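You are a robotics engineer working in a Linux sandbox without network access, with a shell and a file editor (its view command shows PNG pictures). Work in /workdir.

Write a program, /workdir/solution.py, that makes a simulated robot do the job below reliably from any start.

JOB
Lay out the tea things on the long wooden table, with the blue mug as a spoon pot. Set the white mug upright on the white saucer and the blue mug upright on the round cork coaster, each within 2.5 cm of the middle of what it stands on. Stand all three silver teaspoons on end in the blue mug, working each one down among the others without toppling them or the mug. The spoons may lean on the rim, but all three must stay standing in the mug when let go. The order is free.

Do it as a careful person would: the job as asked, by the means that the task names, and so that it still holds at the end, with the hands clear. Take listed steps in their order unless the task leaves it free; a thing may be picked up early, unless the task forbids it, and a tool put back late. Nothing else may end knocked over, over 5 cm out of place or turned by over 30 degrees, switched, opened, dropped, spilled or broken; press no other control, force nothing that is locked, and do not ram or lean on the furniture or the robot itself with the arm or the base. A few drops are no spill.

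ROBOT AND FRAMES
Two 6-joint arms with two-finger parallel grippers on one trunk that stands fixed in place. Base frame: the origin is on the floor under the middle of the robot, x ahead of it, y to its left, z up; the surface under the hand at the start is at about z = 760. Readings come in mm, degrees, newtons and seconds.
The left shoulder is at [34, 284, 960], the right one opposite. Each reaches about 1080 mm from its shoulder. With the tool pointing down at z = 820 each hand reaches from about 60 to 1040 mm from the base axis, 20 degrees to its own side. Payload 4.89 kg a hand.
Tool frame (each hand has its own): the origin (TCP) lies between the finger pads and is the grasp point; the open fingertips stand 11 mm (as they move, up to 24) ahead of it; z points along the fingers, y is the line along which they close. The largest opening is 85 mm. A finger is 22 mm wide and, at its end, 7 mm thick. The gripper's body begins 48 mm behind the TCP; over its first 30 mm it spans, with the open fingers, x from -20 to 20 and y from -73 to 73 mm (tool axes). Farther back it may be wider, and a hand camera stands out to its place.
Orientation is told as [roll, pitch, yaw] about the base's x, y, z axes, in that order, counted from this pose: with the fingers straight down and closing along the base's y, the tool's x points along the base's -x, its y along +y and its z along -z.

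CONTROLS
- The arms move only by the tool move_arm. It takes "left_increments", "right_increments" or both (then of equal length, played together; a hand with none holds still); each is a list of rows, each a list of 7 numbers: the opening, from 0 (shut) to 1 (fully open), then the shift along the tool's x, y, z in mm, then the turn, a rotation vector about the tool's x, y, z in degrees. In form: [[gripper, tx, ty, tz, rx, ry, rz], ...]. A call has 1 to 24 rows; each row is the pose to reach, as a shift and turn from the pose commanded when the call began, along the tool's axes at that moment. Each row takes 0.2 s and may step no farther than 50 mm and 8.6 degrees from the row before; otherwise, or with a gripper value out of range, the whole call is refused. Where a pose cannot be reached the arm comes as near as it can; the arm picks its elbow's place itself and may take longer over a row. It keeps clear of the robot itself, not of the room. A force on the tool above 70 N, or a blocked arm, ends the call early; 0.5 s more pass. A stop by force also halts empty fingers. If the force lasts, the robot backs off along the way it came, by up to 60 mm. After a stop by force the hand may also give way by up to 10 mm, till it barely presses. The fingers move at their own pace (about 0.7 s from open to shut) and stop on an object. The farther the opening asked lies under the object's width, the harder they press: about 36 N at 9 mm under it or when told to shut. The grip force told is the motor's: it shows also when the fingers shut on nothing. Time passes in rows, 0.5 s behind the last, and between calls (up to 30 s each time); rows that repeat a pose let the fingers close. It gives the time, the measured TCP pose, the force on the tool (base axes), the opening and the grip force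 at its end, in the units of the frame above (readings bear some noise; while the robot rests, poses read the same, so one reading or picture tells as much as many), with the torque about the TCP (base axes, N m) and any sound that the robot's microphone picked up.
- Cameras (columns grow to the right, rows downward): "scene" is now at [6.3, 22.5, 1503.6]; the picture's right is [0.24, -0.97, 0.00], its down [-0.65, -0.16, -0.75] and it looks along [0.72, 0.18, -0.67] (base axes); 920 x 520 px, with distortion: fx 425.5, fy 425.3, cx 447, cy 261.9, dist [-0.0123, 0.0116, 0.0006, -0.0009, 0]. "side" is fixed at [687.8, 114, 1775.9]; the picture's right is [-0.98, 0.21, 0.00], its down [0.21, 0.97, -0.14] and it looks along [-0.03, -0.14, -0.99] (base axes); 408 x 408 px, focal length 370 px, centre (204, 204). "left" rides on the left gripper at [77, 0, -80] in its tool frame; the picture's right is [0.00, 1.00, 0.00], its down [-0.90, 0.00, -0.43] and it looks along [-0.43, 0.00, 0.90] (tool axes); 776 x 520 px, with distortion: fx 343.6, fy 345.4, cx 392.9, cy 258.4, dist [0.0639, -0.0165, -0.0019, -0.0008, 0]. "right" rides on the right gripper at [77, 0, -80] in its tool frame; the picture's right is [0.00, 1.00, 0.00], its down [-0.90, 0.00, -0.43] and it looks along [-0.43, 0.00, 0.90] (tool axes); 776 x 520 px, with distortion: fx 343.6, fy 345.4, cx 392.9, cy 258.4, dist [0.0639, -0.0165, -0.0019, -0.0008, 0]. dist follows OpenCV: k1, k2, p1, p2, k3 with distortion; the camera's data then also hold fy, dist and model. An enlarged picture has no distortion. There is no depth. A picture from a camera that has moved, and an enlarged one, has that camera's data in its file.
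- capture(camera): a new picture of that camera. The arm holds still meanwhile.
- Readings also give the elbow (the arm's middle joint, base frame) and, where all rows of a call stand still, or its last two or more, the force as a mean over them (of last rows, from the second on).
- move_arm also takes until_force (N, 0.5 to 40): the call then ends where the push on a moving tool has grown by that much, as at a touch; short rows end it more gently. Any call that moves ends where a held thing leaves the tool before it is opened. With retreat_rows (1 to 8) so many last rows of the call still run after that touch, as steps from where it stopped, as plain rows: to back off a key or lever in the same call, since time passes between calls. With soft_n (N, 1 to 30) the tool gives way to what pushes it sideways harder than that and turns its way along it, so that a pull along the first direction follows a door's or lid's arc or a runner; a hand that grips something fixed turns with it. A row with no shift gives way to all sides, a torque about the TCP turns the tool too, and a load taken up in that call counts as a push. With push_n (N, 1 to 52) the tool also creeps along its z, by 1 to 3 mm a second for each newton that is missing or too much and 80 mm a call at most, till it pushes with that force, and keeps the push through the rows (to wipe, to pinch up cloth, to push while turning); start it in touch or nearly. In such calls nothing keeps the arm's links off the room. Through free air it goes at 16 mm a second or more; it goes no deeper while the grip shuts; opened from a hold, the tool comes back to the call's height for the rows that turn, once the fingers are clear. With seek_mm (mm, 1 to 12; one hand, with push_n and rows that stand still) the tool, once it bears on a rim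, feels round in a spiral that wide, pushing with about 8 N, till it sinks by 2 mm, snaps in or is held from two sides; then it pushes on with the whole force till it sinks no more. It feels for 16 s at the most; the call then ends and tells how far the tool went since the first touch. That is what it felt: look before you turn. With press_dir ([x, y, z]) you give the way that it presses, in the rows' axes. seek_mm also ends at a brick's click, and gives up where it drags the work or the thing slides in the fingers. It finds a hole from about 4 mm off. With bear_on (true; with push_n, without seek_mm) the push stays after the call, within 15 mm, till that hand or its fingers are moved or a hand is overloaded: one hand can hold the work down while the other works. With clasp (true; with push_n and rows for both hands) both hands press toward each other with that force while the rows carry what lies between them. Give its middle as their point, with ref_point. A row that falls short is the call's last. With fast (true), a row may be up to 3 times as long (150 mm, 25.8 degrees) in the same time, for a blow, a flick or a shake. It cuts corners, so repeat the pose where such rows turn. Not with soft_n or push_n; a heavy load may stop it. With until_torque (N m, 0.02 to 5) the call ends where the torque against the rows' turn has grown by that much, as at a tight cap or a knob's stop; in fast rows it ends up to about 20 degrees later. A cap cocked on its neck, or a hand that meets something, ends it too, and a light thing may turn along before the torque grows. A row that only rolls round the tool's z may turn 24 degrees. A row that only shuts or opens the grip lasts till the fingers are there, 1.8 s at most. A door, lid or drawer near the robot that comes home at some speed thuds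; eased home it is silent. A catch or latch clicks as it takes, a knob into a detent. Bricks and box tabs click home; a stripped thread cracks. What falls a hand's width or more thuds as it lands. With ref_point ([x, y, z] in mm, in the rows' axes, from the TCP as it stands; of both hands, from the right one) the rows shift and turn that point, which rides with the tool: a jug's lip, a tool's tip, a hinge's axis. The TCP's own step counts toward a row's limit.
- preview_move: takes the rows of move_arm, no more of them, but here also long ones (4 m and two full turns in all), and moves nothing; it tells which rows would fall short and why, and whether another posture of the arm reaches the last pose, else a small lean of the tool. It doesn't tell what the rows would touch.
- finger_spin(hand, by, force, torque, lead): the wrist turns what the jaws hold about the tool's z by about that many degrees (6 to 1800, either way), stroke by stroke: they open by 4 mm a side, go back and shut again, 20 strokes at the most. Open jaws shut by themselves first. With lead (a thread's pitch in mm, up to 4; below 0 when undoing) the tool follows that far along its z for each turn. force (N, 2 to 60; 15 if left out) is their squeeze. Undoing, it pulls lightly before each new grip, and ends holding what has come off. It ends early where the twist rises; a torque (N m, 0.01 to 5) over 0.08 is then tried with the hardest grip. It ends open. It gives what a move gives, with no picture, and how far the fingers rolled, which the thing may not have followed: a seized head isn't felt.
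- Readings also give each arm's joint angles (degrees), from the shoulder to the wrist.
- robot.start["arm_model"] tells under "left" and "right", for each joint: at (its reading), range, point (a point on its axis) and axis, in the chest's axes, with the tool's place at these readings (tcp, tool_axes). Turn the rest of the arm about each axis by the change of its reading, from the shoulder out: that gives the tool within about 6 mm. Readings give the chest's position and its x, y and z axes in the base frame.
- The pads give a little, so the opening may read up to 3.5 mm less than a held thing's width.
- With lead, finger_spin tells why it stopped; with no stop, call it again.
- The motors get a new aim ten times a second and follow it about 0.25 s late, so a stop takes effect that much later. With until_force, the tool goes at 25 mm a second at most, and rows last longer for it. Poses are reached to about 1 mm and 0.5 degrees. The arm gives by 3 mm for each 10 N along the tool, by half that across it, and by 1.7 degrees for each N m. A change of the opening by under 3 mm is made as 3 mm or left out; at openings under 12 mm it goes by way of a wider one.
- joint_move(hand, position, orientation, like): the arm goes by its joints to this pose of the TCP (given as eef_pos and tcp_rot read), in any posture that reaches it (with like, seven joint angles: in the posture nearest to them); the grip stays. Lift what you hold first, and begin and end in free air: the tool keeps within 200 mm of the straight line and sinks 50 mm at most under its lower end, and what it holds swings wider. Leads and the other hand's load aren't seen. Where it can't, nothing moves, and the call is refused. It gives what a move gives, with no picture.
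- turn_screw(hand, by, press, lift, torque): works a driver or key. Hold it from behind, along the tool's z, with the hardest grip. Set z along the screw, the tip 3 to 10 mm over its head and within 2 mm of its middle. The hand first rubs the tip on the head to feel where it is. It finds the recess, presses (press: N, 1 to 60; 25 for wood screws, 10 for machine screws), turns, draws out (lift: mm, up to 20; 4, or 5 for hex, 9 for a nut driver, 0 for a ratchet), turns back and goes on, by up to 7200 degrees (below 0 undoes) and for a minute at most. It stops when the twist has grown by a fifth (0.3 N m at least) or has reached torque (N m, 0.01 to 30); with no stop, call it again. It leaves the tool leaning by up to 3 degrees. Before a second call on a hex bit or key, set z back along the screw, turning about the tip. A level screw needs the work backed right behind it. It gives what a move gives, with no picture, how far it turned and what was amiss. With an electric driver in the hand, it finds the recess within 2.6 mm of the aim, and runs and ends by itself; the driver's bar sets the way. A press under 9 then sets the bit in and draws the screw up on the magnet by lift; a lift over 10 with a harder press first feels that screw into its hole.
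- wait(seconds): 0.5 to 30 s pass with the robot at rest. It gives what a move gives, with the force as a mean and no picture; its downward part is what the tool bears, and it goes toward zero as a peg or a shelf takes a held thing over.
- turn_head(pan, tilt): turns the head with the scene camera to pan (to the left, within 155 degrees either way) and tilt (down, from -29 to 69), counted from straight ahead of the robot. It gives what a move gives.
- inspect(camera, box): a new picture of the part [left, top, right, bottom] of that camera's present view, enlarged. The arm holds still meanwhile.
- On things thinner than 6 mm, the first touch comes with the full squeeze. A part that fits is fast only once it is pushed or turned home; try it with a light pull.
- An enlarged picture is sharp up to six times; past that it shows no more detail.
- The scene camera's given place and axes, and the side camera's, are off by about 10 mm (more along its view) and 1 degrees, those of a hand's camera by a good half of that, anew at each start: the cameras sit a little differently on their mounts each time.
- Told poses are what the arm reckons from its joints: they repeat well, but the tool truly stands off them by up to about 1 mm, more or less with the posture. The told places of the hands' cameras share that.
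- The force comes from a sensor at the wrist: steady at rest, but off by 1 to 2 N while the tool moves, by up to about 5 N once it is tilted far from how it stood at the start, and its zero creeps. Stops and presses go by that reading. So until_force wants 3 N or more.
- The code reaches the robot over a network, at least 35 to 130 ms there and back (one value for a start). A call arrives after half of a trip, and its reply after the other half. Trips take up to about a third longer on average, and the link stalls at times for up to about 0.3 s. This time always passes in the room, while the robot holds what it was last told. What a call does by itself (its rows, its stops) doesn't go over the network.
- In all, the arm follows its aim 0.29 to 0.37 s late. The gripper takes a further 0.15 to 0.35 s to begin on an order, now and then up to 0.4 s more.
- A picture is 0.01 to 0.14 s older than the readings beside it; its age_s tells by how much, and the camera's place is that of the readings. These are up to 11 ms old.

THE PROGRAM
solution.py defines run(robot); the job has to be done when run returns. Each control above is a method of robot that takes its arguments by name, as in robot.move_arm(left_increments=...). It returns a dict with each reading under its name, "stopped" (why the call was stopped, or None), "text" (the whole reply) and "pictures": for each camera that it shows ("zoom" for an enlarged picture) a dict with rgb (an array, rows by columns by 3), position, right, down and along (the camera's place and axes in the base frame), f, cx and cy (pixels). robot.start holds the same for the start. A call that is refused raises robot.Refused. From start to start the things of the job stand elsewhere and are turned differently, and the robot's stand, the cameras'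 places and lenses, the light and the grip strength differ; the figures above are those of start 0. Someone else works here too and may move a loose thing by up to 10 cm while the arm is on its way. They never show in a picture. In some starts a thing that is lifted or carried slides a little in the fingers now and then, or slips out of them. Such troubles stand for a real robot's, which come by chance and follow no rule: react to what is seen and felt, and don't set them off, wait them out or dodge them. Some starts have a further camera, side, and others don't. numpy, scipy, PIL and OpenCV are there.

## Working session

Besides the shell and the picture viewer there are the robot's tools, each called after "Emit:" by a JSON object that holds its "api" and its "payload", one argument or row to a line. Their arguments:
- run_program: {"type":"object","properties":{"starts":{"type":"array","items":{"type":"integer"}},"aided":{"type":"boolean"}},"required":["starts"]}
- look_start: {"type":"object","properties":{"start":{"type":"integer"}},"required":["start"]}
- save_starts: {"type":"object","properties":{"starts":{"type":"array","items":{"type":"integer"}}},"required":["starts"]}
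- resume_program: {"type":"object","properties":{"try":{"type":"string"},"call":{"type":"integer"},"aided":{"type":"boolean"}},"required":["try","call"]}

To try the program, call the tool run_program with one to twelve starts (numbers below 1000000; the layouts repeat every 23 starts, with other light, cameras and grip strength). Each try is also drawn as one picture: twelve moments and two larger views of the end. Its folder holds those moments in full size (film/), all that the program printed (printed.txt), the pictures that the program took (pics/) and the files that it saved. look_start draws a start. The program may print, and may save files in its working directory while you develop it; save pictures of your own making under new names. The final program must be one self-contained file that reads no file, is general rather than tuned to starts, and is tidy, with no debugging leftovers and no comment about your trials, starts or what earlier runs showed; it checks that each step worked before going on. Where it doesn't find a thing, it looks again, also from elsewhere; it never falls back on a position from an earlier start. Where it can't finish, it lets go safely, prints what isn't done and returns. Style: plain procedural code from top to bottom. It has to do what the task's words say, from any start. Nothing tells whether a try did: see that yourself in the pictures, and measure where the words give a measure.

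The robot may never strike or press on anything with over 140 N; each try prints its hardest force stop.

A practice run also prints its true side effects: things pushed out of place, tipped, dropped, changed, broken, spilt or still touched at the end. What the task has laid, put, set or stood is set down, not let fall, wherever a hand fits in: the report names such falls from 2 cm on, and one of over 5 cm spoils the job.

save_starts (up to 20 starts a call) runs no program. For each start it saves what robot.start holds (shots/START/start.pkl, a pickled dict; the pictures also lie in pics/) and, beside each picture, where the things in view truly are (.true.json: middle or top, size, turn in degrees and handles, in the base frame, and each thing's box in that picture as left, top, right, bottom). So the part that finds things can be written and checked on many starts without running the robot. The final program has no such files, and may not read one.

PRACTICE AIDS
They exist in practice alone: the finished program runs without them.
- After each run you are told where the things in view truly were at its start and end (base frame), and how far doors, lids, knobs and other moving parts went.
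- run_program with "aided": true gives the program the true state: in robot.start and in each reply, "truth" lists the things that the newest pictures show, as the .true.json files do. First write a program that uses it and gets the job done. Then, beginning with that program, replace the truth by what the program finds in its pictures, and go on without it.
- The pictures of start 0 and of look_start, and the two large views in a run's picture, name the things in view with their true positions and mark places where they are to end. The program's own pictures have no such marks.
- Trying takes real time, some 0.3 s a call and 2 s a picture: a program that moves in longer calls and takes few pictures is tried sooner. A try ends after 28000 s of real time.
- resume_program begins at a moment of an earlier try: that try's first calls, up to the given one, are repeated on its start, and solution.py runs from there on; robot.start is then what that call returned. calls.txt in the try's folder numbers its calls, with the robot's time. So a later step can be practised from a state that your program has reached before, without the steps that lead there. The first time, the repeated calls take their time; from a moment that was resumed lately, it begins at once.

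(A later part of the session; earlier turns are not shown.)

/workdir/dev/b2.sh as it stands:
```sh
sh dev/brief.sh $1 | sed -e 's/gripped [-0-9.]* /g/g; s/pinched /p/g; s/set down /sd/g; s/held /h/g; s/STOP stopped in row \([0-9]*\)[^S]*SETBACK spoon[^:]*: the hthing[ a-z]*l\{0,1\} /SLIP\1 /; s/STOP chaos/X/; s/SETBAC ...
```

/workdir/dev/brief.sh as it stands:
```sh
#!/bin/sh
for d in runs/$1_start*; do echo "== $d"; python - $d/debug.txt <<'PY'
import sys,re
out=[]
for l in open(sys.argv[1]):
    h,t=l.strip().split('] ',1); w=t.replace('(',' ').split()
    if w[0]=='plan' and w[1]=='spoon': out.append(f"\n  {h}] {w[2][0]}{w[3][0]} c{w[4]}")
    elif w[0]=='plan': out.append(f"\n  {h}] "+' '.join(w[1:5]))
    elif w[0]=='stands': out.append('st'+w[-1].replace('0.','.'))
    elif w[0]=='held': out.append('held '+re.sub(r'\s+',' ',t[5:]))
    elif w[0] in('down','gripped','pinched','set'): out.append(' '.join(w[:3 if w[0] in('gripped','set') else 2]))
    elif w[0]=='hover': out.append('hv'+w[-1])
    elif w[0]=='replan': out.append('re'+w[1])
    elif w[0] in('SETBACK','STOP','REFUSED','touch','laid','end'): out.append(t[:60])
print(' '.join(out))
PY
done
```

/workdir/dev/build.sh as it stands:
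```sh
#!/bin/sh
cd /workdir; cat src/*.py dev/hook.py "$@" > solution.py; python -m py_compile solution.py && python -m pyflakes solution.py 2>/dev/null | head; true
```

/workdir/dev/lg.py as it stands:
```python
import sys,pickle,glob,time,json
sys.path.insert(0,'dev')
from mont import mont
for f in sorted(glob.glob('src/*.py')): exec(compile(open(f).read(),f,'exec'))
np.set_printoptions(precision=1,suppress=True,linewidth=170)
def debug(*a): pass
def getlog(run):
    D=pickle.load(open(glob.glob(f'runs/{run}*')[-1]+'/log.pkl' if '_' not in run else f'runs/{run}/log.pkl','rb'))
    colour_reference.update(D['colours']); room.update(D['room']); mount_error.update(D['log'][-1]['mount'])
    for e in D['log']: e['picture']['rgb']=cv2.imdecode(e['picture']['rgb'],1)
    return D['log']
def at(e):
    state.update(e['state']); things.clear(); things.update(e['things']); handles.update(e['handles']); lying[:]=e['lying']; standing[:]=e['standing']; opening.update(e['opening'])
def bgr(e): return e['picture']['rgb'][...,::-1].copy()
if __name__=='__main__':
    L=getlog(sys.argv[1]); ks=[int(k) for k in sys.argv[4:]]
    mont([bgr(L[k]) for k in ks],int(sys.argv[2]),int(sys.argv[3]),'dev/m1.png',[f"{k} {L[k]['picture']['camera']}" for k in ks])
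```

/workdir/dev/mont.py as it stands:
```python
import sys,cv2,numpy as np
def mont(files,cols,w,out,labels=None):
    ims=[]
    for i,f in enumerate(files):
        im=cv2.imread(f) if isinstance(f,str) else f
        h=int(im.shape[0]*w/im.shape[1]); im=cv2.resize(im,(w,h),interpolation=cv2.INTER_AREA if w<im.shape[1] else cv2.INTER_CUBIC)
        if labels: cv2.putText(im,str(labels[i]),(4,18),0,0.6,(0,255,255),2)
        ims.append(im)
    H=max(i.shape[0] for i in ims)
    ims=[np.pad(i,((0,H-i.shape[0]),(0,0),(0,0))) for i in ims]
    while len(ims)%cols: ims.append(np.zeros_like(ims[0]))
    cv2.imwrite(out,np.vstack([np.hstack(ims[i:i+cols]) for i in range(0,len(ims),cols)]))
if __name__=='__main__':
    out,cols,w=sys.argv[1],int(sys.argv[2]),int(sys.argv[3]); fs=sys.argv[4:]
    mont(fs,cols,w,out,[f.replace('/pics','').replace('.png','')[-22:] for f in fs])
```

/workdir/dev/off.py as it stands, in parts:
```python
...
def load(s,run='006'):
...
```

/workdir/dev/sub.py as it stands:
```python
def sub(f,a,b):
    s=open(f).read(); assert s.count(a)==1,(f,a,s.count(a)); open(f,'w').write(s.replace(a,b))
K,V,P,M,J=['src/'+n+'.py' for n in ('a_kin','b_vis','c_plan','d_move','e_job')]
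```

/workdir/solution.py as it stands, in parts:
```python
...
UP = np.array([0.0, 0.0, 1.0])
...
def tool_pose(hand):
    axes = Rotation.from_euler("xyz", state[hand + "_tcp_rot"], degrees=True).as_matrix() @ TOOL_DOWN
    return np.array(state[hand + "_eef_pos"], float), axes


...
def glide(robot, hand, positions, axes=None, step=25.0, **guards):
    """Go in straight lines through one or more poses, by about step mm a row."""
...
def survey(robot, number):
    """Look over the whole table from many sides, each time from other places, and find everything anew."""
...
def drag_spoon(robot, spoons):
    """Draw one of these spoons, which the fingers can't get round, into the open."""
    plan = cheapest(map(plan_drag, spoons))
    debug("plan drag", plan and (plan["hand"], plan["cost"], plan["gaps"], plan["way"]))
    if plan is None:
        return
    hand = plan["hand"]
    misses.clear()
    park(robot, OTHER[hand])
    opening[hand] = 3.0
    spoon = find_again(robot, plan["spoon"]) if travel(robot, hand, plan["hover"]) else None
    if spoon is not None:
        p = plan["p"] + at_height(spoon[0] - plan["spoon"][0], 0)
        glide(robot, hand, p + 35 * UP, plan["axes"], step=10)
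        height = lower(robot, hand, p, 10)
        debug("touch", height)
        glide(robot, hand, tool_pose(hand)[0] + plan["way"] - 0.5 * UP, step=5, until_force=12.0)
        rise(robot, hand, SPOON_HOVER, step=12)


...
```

```bash
cd /workdir; echo == 13; grep -v "locate\|stands\| spoon \[" runs/016_start13/debug.txt | head -40 | cut -c1-210; echo == 21; grep -v "stands" runs/017_start21/debug.txt | grep -v " spoon \[.* 0\.[0-3][0-9] 0\.[0-2]" | head -50 | cut -c1-210; echo; sh dev/b2.sh 018 300
```

```text
== 13
[29 1052.3 p14] mugs (([ 702.6 -263.6  763. ] 1.07 11.72) ([910.2 -21.6 763. ] 1.02 12.24)) (0.00 0.96)
[29 1052.3 p14] survey saucer [ 699.9 -263.8  760. ] 0.87
[29 1052.3 p14] survey coaster [912.2 -22.6 760. ] 0.51
[29 1052.3 p14] things white mug:[ 701.  -262.2  766. ] blue mug:[907.4 -21.  766. ] saucer:[ 699.9 -263.8  760. ] coaster:[912.2 -22.6 760. ] white mug:-108.00 blue mug:39.00
[43 1100.1 p24] plan drag (left 2.38 (27.90 15.08 82.41 -0.96) [-131.1   39.3    0. ])
[48 1112.8 p27] hover [-1.6  5.3  0. ] 7.70 0.47
[50 1120.6 p27] touch -4.93
[53 1130.1 p27] SETBACK spoon None
[84 1179.3 p41] mugs (([ 702.4 -263.6  763. ] 1.14 10.47) ([910.1 -21.7 763. ] 1.03 9.53)) (0.00 0.97)
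[84 1179.3 p41] survey saucer [ 699.4 -263.7  760. ] 0.91
[84 1179.3 p41] survey coaster [912.2 -22.4 760. ] 0.58
[84 1179.3 p41] things white mug:[ 700.6 -262.2  766. ] blue mug:[907.8 -21.1 766. ] saucer:[ 699.4 -263.7  760. ] coaster:[912.2 -22.4 760. ] white mug:-108.00 blue mug:39.00
[91 1216.2 p46] plan drag (left 2.44 (26.98 18.09 79.15 -0.96) [-137.1   28.8    0. ])
[96 1227.6 p49] hover [3.9 1.3 0. ] -0.70 0.53
[98 1235.1 p49] touch -4.68
[101 1244.9 p49] SETBACK spoon None
[132 1293.7 p63] mugs (([910.6 -21.4 763. ] 1.00 10.56) ([ 702.8 -264.   763. ] 1.07 10.00)) (0.92 0.00)
[132 1293.7 p63] survey saucer [ 700.1 -264.1  760. ] 0.84
[132 1293.7 p63] survey coaster [912.6 -22.5 760. ] 0.47
[132 1293.7 p63] things blue mug:[908.2 -21.7 766. ] white mug:[ 701.8 -263.2  766. ] saucer:[ 700.1 -264.1  760. ] coaster:[912.6 -22.5 760. ] white mug:-108.00 blue mug:39.00
[146 1340.5 p73] plan drag (left 2.57 (26.56 8.87 82.13 -0.98) [-133.2   38.4    0. ])
[151 1351.8 p76] hover [3.8 2.7 0. ] 0.40 0.48
[153 1359.5 p76] touch -4.75
[156 1369.1 p76] SETBACK spoon None
[187 1419.3 p90] mugs (([ 702.7 -263.7  763. ] 1.04 11.89) ([910.3 -21.6 763. ] 0.97 12.28)) (0.00 0.96)
[187 1419.3 p90] survey saucer [ 700.  -263.8  760. ] 0.86
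[187 1419.3 p90] survey coaster [912.2 -22.5 760. ] 0.51
[187 1419.3 p90] things white mug:[ 700.8 -262.3  766. ] blue mug:[907.6 -20.9 766. ] saucer:[ 700.  -263.8  760. ] coaster:[912.2 -22.5 760. ] white mug:-108.00 blue mug:39.00
[194 1454.0 p95] plan drag (left 2.37 (27.47 22.77 85.85 -0.94) [-130.8   43.3    0. ])
[199 1464.5 p98] hover [1.8 2.2 0. ] 0.20 0.53
[201 1472.1 p98] touch -4.03
[204 1481.7 p98] SETBACK spoon None
[235 1531.8 p112] mugs (([ 702.4 -263.8  763. ] 1.18 10.43) ([910.1 -21.6 763. ] 1.03 9.57)) (0.00 0.97)
[235 1531.8 p112] survey saucer [ 699.4 -263.8  760. ] 0.91
[235 1531.8 p112] survey coaster [912.1 -22.4 760. ] 0.59
[235 1531.8 p112] things white mug:[ 700.5 -262.2  766. ] blue mug:[907.8 -21.  766. ] saucer:[ 699.4 -263.8  760. ] coaster:[912.1 -22.4 760. ] white mug:-108.00 blue mug:39.00
[242 1565.8 p117] plan drag (left 2.51 (26.57 12.25 78.00 -0.97) [-124.2   46.9    0. ])
[247 1576.5 p120] hover [-3.7 -0.9  0. ] 0.70 0.54
[249 1584.2 p120] touch -4.73
[252 1593.5 p120] SETBACK spoon None
== 21
[33 831.0 p14] mugs (([902.7  20.  763. ] 1.03 13.19) ([ 705.3 -215.9  763. ] 1.05 11.13)) (0.95 0.00)
[33 831.0 p14] survey saucer [ 700.7 -215.7  760. ] 0.81
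[33 831.0 p14] survey coaster [897.2  22.1 760. ] 0.34
[33 831.0 p14] spoon [878.1  66.7 760. ] -152.00 0.71 0.44
[33 831.0 p14] spoon [712.7  -5.2 760. ] 76.00 0.31 0.35
[33 831.0 p14] things blue mug:[905.   20.5 760. ] white mug:[ 703.2 -214.4  766. ] saucer:[ 700.7 -215.7  760. ] blue mug:-24.00 white mug:-105.00
[40 869.5 p19] locate blue mug [905.4  20.9 760. ] 0.88 3.00
[47 877.0 p24] locate blue mug [905.   20.7 760. ] 0.75 5.00
[54 885.3 p29] locate blue mug [905.2  20.5 760. ] 0.75 7.00
[85 939.8 p43] mugs (([902.8  20.2 763. ] 1.10 9.81) ([ 705.4 -216.   763. ] 1.16 11.33)) (0.96 0.00)
[85 939.8 p43] survey saucer [ 700.6 -215.7  760. ] 0.86
[85 939.8 p43] survey coaster [896.9  22.6 760. ] 0.34
[85 939.8 p43] spoon [877.8  66.8 760. ] -156.00 0.71 0.46
[85 939.8 p43] things blue mug:[905.   20.5 760. ] white mug:[ 703.5 -214.5  766. ] saucer:[ 700.6 -215.7  760. ] blue mug:-24.00 white mug:-105.00
[92 979.1 p48] locate blue mug [905.2  20.5 760. ] 1.36 3.00
[99 990.0 p53] locate blue mug [904.8  21.2 760. ] 1.18 5.00
[106 998.0 p58] locate blue mug [904.6  21.2 760. ] 1.12 7.00
[106 998.0 p58] plan blue mug (left 3.68 (11.28 8.46 53.74 11.58) -5.73 [550.  40. 760.])
[111 1014.5 p60] locate blue mug [905.6  20.  760. ] 1.32 1.68
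[114 1020.9 p60] pinched 6.70
[117 1028.2 p61] hangs [-2.5  6.2  2.6] 2.33 0.56
[119 1033.3 p61] set down -6.09 6.70
[124 1036.8 p64] SETBACK blue mug None
[157 1092.6 p78] mugs (([ 705.4 -216.1  763. ] 1.08 10.00) ([541.2  38.3 763. ] 0.29 9.56)) (0.00 0.82)
[157 1092.6 p78] survey saucer [ 700.8 -216.1  760. ] 0.86
[157 1092.6 p78] survey coaster [897.1  23.  760. ] 0.61
[157 1092.6 p78] spoon [879.   66.3 760. ] -156.00 0.57 0.41
[157 1092.6 p78] spoon [713.2  -4.8 760. ] 76.00 0.37 0.40
[157 1092.6 p78] things white mug:[ 704.8 -215.6  766. ] saucer:[ 700.8 -216.1  760. ] coaster:[897.1  23.  760. ] white mug:-105.00
[186 1165.8 p92] mugs (([ 705.3 -216.   763. ] 1.05 11.05) ([541.6  38.7 763. ] 0.26 11.10)) (0.00 0.85)
[186 1165.8 p92] survey saucer [ 700.6 -215.7  760. ] 0.82
[186 1165.8 p92] survey coaster [896.8  23.4 760. ] 0.62
[186 1165.8 p92] spoon [878.2  66.7 760. ] -156.00 0.57 0.40
[186 1165.8 p92] spoon [712.6  -5.1 760. ] 76.00 0.31 0.34
[186 1165.8 p92] things white mug:[ 703.3 -214.7  766. ] saucer:[ 700.6 -215.7  760. ] coaster:[896.8  23.4 760. ] white mug:-105.00
[215 1238.9 p106] mugs (([ 705.4 -216.1  763. ] 1.18 11.39) ([542.1  38.9 763. ] 0.32 12.34)) (0.00 0.83)
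[215 1238.9 p106] survey saucer [ 700.6 -215.8  760. ] 0.86
[215 1238.9 p106] survey coaster [897.1  22.8 760. ] 0.65
[215 1238.9 p106] spoon [877.6  66.5 760. ] -156.00 0.58 0.42
[215 1238.9 p106] things white mug:[ 703.6 -214.7  766. ] saucer:[ 700.6 -215.8  760. ] coaster:[897.1  22.8 760. ] white mug:-105.00
[215 1238.9 p106] end 924.82

== runs/018_start0

 [58 228.2 p28] white mug left 2.06 p6.50 sd2.20 SB white mug None 
 [106 339.9 p48] white mug right 2.46 p6.10 sd0.62 
 [126 398.7 p57] blue mug right 4.43 p6.80 sd0.21 
 [148 437.6 p67] l- c4.55 hv0.76 g7.90 h7.90 0.24 [ 1.9 -0.3 2. ] re3.86 down -0.30 st.61 
 [176 500.2 p77] l- c5.65 hv0.85 g8.30 h8.30 0.24 [ 1. -0.3 1.4] re5.82 down -0.21 st.55 st.36 
 [206 572.5 p88] l1 c9.22 hv0.57 g8.30 h8.30 0.19 [1.2 1.8 1.3] re8.94 down 0.14 st.60 st.39 st.21 st.62 st.63 st.19 end 990.67
```

```bash
cd /workdir && awk '$1>=44 && $1<=54 || $1>=96 && $1<=102' runs/016_start13/moves.txt | cut -c1-200; grep " spoon \[" runs/016_start13/debug.txt | head -3; rm -f dev/m1.png; python dev/lg.py 016_start13 3 600 24 25 26
```

```text
44 1108.4 right 20 [400.0, -350.9, 1200.0] [0.2, -0.2, 0.1] F [0.7, 0.3, 0.2] w 85.0 0.1  
45 1112.8 left 13 [920.4, 64.6, 886.1] [3.9, -16.0, -44.7] F [-0.4, -0.8, 0.0] w 2.7 0.1  
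49 1115.3 left 6 [917.6, 71.0, 835.8] [3.8, -16.0, -44.7] F [-0.3, -1.0, 0.4] w 2.7 0.1  
50 1120.6 left 23 [917.5, 70.1, 796.1] [3.8, -16.0, -44.7] F [-0.4, -0.9, 0.9] w 2.7 0.0 stopped in row 23 (left hand): the force on the tool changed by as much as  
51 1126.2 left 24 [805.0, 103.2, 795.6] [3.8, -16.0, -44.7] F [0.5, -0.8, -0.5] w 2.7 0.1  
52 1127.7 left 4 [786.4, 109.5, 795.5] [3.8, -16.0, -44.7] F [0.2, -1.1, -0.2] w 2.7 0.1  
53 1130.1 left 8 [786.0, 109.8, 880.6] [3.8, -16.0, -44.7] F [-0.4, -0.7, -0.8] w 2.7 0.0  
54 1132.1 left 6 [786.5, 109.5, 950.4] [3.8, -16.0, -44.7] F [-0.1, -0.8, -0.4] w 2.7 0.1  
97 1229.8 left 5 [927.1, 68.0, 836.6] [5.7, -15.0, -98.6] F [-0.2, -0.4, 0.1] w 2.3 0.1  
98 1235.1 left 23 [926.5, 67.7, 796.4] [5.7, -15.0, -98.6] F [-0.4, -0.8, 0.7] w 2.3 0.2 stopped in row 23 (left hand): the force on the tool changed by as much as  
99 1240.7 left 24 [813.1, 92.5, 796.3] [5.8, -15.0, -98.6] F [0.1, -0.9, -0.1] w 2.3 0.1  
100 1242.5 left 5 [789.2, 96.4, 796.0] [5.8, -15.0, -98.6] F [0.0, -0.7, 0.0] w 2.3 0.0  
101 1244.9 left 8 [789.2, 96.5, 880.7] [5.7, -15.0, -98.6] F [-0.5, -0.8, -0.3] w 2.3 0.0  
102 1246.9 left 6 [789.7, 96.3, 950.4] [5.7, -15.0, -98.6] F [-0.3, -0.7, -0.2] w 2.3 0.1  
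[29 1052.3 p14] spoon [970.5  49.5 775.1] 168.00 0.55 0.44
[29 1052.3 p14] spoon [ 873.4 -522.   760. ] 52.00 0.35 0.07
[29 1052.3 p14] spoon [ 802.2 -531.8  775.1] 140.00 0.33 0.13
```

View /workdir/dev/m1.png

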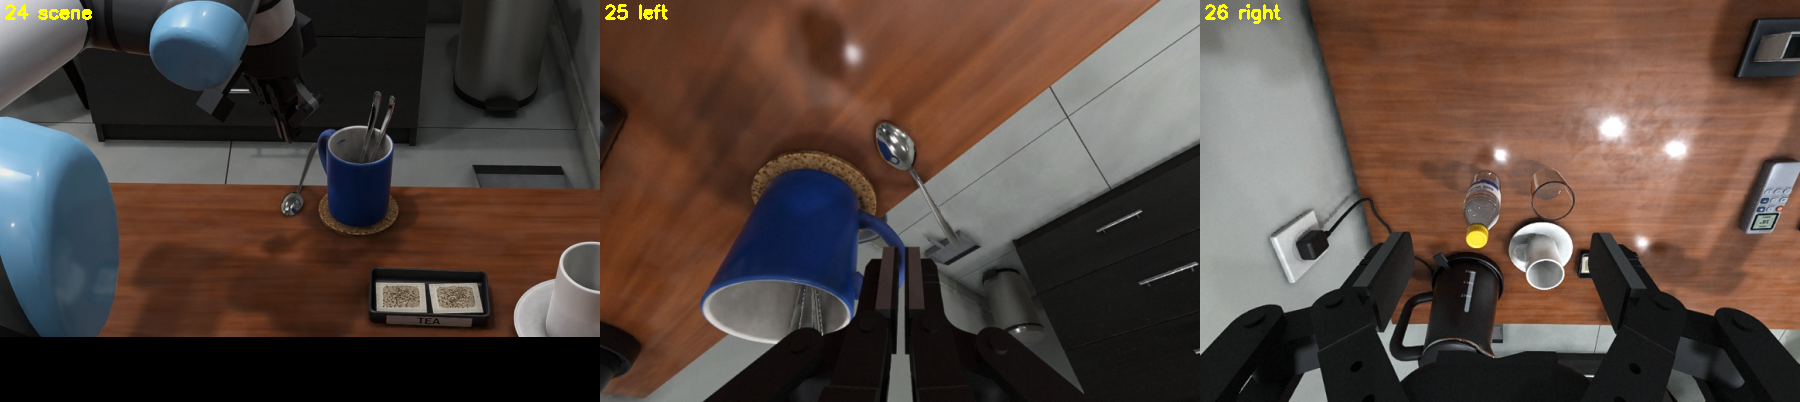

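```bash
cd /workdir && python - <<'E'
exec(open('dev/sub.py').read())
sub(J,'''        glide(robot, hand, tool_pose(hand)[0] + plan["way"] - 0.5 * UP, step=5, until_force=12.0)
''','''        glide(robot, hand, tool_pose(hand)[0] + plan["way"] * np.c_[[0, 0, 1]], step=8, push_n=6.0,
              press_dir=(-UP @ plan["axes"]).tolist())
''')
E
cat > dev/mkresume.py <<'E'
import sys,pickle,numpy as np
run,rel,surveys=sys.argv[1],int(sys.argv[2]),int(sys.argv[3])
D=pickle.load(open(f'runs/{run}/log.pkl','rb')); e=D['log'][-1] if len(sys.argv)<5 else [x for x in D['log'] if x['call']<=int(sys.argv[4])][-1]
L=lambda a:f"np.array({np.asarray(a).tolist()})"
print("\nmount_error.update({"+",".join(f"{k!r}:{L(v)}" for k,v in e['mount'].items())+"})")
print("colour_reference.update({"+",".join(f"{k!r}:({L(v[0])},{L(v[1])})" for k,v in D['colours'].items())+"})")
print("things.update({"+",".join(f"{k!r}:{L(v)}" for k,v in e['things'].items())+"})")
print(f"released.extend([0]*{rel})")
print(f"plain_survey = survey\ndef survey(robot, number):\n    assert number < {surveys}\n    plain_survey(robot, number + 1)")
E
python dev/mkresume.py 015_start13 2 4 > dev/res.py; sh dev/build.sh dev/res.py; tail -8 solution.py | cut -c1-150
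```

```text
mount_error.update({'scene':np.array([-1.836551261875777, -0.5446609745982555, -10.926325227383876, 0.947337410423969, 0.22300453501865905, -0.4474857
colour_reference.update({'scene':(np.array([-0.008097171783447266, 0.02564239501953125]),np.array([0.5138468742370605, 0.3716592788696289])),'left':(n
things.update({'blue mug':np.array([911.6671142578125, -21.839651107788086, 766.0]),'white mug':np.array([702.9913330078125, -264.3354797363281, 766.0
released.extend([0]*2)
plain_survey = survey
def survey(robot, number):
    assert number < 4
    plain_survey(robot, number + 1)
```

Emit:
{"api": "resume_program", "payload": {
  "try": "015_start13",
  "call": 467,
  "aided": true
}}

```text
start 13: the program ran to its end; ended at 1375 s after 153 calls; force stops 0; side effects: none; picture: runs/019_start13/film.png
truly, at the start (base frame, mm): mug middle [503.0, -98.0, 807.0], turned -120.0 degrees; saucer top [700.0, -265.0, 766.0], turned -90.0 degrees; mug middle [907.0, -215.0, 807.0], turned 110.0 degrees; coaster top [914.0, -22.0, 766.0], turned 109.0 degrees; teaspoon middle [920.0, 146.0, 767.0], turned -107.0 degrees; mug top [913.0, -232.0, 767.0], turned 110.0 degrees; teaspoon middle [681.0, 46.0, 767.0], turned -26.0 degrees; teaspoon middle [769.0, 214.0, 767.0], turned -67.0 degrees; lid middle [540.0, -390.0, 970.0], turned -80.0 degrees; grey remote power key middle [589.0, 218.0, 783.0], slid to -0.0 (shut 0.0, open 1.0); grey remote fan key middle [569.0, 217.0, 783.0], slid to -0.0 (shut 0.0, open 1.0); grey remote mode key middle [590.0, 201.0, 783.0], slid to -0.0 (shut 0.0, open 1.0); grey remote timer key middle [550.0, 216.0, 783.0], slid to -0.0 (shut 0.0, open 1.0); grey remote swing key middle [570.0, 200.0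, 783.0], slid to -0.0 (shut 0.0, open 1.0); grey remote turbo key middle [551.0, 199.0, 783.0], slid to -0.0 (shut 0.0, open 1.0); grey remote plus key middle [590.0, 183.0, 783.0], slid to -0.0 (shut 0.0, open 1.0)
truly, at the end (base frame, mm): mug middle [697.0, -282.0, 814.0], turned -110.0 degrees; saucer top [700.0, -265.0, 766.0], turned -90.0 degrees; mug middle [925.0, -10.0, 813.0], turned 39.0 degrees; teaspoon middle [935.0, -29.0, 838.0], turned 152.0 degrees; mug top [911.0, -22.0, 773.0], turned 39.0 degrees; teaspoon middle [930.0, -43.0, 841.0], turned 127.0 degrees; teaspoon middle [923.0, -20.0, 829.0], turned 167.0 degrees; lid middle [540.0, -390.0, 970.0], turned -80.0 degrees; air conditioner switch rocker middle [350.0, -665.0, 1103.0], turned to 7.0 degrees (shut -7.0, open 7.0); water bottle middle [540.0, -390.0, 866.0], turned -80.0 degrees; room thermometer middle [306.0, 300.0, 802.0], turned -90.0 degrees; tumbler middle [540.0, -260.0, 806.0], turned -90.0 degrees; kettle base plug middle [580.0, -668.0, 930.0], turned 180.0 degrees
truly, parts that move: grey remote power key slides from 0 (shut) to 1 (open) mm: -0 at the start, -0 to -0 on the way, -0 at the end; grey remote fan key slides from 0 (shut) to 1 (open) mm: -0 at the start, -0 to -0 on the way, -0 at the end; grey remote mode key slides from 0 (shut) to 1 (open) mm: -0 at the start, -0 to -0 on the way, -0 at the end; grey remote timer key slides from 0 (shut) to 1 (open) mm: -0 at the start, -0 to -0 on the way, -0 at the end; grey remote swing key slides from 0 (shut) to 1 (open) mm: -0 at the start, -0 to -0 on the way, -0 at the end; grey remote turbo key slides from 0 (shut) to 1 (open) mm: -0 at the start, -0 to -0 on the way, -0 at the end; grey remote plus key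 slides from 0 (shut) to 1 (open) mm: -0 at the start, -0 to -0 on the way, -0 at the end; air conditioner switch rocker turns from -7 (shut) to 7 (open) degrees: 7 at the start, 7 to 7 on the way, 7 at the end
The tea things are laid out.
```

```bash
cd /workdir; grep -v "locate" runs/019_start13/debug.txt | grep -v " spoon \[.* 0\.[0-3][0-9] 0\.[0-2]" | cut -c1-200; awk '$1>=44 && $1<=56' runs/019_start13/moves.txt | cut -c1-160
```

```text
[29 1051.5 p14] mugs (([913.9 -22.1 763. ] 1.04 9.24) ([ 704.3 -265.6  763. ] 1.02 9.80)) (0.98 0.00)
[29 1051.5 p14] survey saucer [ 700.1 -265.3  760. ] 0.95
[29 1051.5 p14] survey coaster [914.2 -22.5 760. ] 0.77
[29 1051.5 p14] spoon [973.2  49.1 775.1] 168.00 0.59 0.63
[29 1051.5 p14] spoon [ 918.1 -556.9  775.1] 172.00 0.41 0.09
[29 1051.5 p14] things blue mug:[911.6 -21.8 766. ] white mug:[ 702.8 -264.4  766. ] saucer:[ 700.1 -265.3  760. ] coaster:[914.2 -22.5 760. ] white mug:132.00 blue mug:39.00
[36 1090.9 p19] stands [-0.7  5.   7. ] [ 31.4 -11.9  91.6] 0.52
[36 1090.9 p19] stands [13.5 -9.2  7. ] [ 23.3 -26.7  96.8] 0.42
[36 1090.9 p19] plan drag (left 2.59 (25.62 15.55 70.00 -0.99) [-121.7   54.9    0. ])
[42 1108.3 p22] hover [-1.7  1.5  0. ] 3.80 0.48
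[44 1115.9 p22] touch -5.05
[46 1120.5 p22] STOP stopped in row 3 (left hand): the held thing left the tool; the commanded pose is now the measured one
[46 1121.6 p22] SETBACK spoon stopped in row 3 (left hand): the held thing left the tool; the commanded pose is now the measured one
[77 1170.9 p36] mugs (([914.4 -22.2 763. ] 0.85 10.04) ([ 703.8 -265.5  763. ] 0.95 10.00)) (0.92 0.00)
[77 1170.9 p36] survey saucer [ 700.2 -265.2  760. ] 0.96
[77 1170.9 p36] survey coaster [914.5 -22.4 760. ] 0.77
[77 1170.9 p36] spoon [852.6 104.9 775.1] 164.00 0.71 0.55
[77 1170.9 p36] things blue mug:[912.  -21.8 766. ] white mug:[ 703.1 -264.3  766. ] saucer:[ 700.2 -265.2  760. ] coaster:[914.5 -22.4 760. ] white mug:-108.00 blue mug:39.00
[84 1209.9 p41] stands [12.  -7.9  7. ] [ 22.3 -26.2  96.6] 0.59
[84 1209.9 p41] stands [0.3 6.2 7. ] [ 30.2 -11.4  92.3] 0.67
[84 1209.9 p41] plan spoon left 1.00 3.34 [  7.9   6.8   3.   13.1 -12.5 -17.    2.3   4.6   7.2   0. ]
[90 1228.2 p44] hover [-0.3  0.1  0. ] -0.80 0.68
[94 1238.1 p44] gripped -0.20 8.60
[100 1246.1 p48] held 8.60 0.28 [-4.  -1.  -0.7]
[100 1246.1 p48] replan (3.51 [  8.1   5.5   2.   13.9 -13.  -16.8   0.9   7.8   3.9   0.9])
[104 1257.9 p48] down 1.48 0.91 8.60 (-2.10 -4.10 3.10)
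[113 1270.2 p53] stands [ 1.8 10.2  7. ] [ 29.6 -10.9  92.2] 0.76
[113 1270.2 p53] stands [ 9.7 -6.8  7. ] [ 22.  -26.   96.2] 0.61
[113 1270.2 p53] stands [-27.9  13.4   7. ] [24.8 -1.3 81. ] 0.36
[144 1325.2 p67] mugs (([913.7 -22.1 763. ] 0.90 11.27) ([ 704.  -265.8  763. ] 0.97 10.82)) (0.97 0.00)
[144 1325.2 p67] survey saucer [ 700.1 -265.3  760. ] 0.96
[144 1325.2 p67] survey coaster [914.2 -22.6 760. ] 0.78
[144 1325.2 p67] things blue mug:[911.5 -21.8 766. ] white mug:[ 703.  -264.3  766. ] saucer:[ 700.1 -265.3  760. ] coaster:[914.2 -22.6 760. ] white mug:-108.00 blue mug:39.00
[151 1363.9 p72] stands [-16.3  13.2   7. ] [27.2 -9.2 84.9] 0.74
[151 1363.9 p72] stands [ 9.5 -7.6  7. ] [ 22.2 -26.2  96.2] 0.59
[151 1363.9 p72] stands [-27.5  14.4   7. ] [24.9 -1.  81.1] 0.31
[153 1375.1 p72] end 554.86
44 1115.9 left 23 [923.0, 63.6, 796.7] [-6.0, 6.0, 100.8] F [0.0, -0.7, 1.9] w 3.5 0.0 stopped in row 23 (left hand): the force on the tool changed by as much a
45 1120.5 left 19 [802.6, 117.8, 795.6] [-6.2, 6.6, 100.9] F [2.2, -1.7, 6.0] w 0.0 15.9  
46 1121.6 left 8 [801.7, 118.6, 821.7] [-5.9, 6.4, 100.9] F [-0.2, -0.5, -0.1] w 2.0 0.1 stopped in row 3 (left hand): the held thing left the tool; the command
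47 1123.7 left 6 [801.4, 118.8, 891.0] [-5.9, 6.4, 100.9] F [0.1, -0.6, -0.8] w 2.0 0.1  
48 1129.0 left 17 [400.6, 349.7, 1200.5] [-0.2, -0.2, 0.0] F [0.3, -0.4, -0.2] w 85.0 0.2  
52 1132.6 left 7 [474.4, 149.7, 1149.9] [-0.2, -0.1, 44.8] F [-0.2, 0.2, -0.3] w 85.0 0.0  
54 1135.9 left 12 [685.8, 101.0, 1148.8] [-0.2, -0.3, 125.3] F [-0.1, -0.4, 0.2] w 85.0 0.1  
56 1139.3 left 12 [774.3, 149.7, 1150.0] [0.0, 0.1, 45.0] F [-0.1, -0.2, 0.0] w 85.0 0.1  
```

```bash
cd /workdir && rm -rf dev/src_v4 && cp -r src dev/src_v4 && sh dev/build.sh && tail -3 solution.py
```

```text
    except Exception: traceback.print_exc(file=__import__("sys").stdout)
    pickle.dump(dict(log=LOG, colours=colour_reference, room={k: v for k, v in room.items() if k != "distance"}), open("log.pkl", "wb"))
    debug("end", time.time() - t)
```

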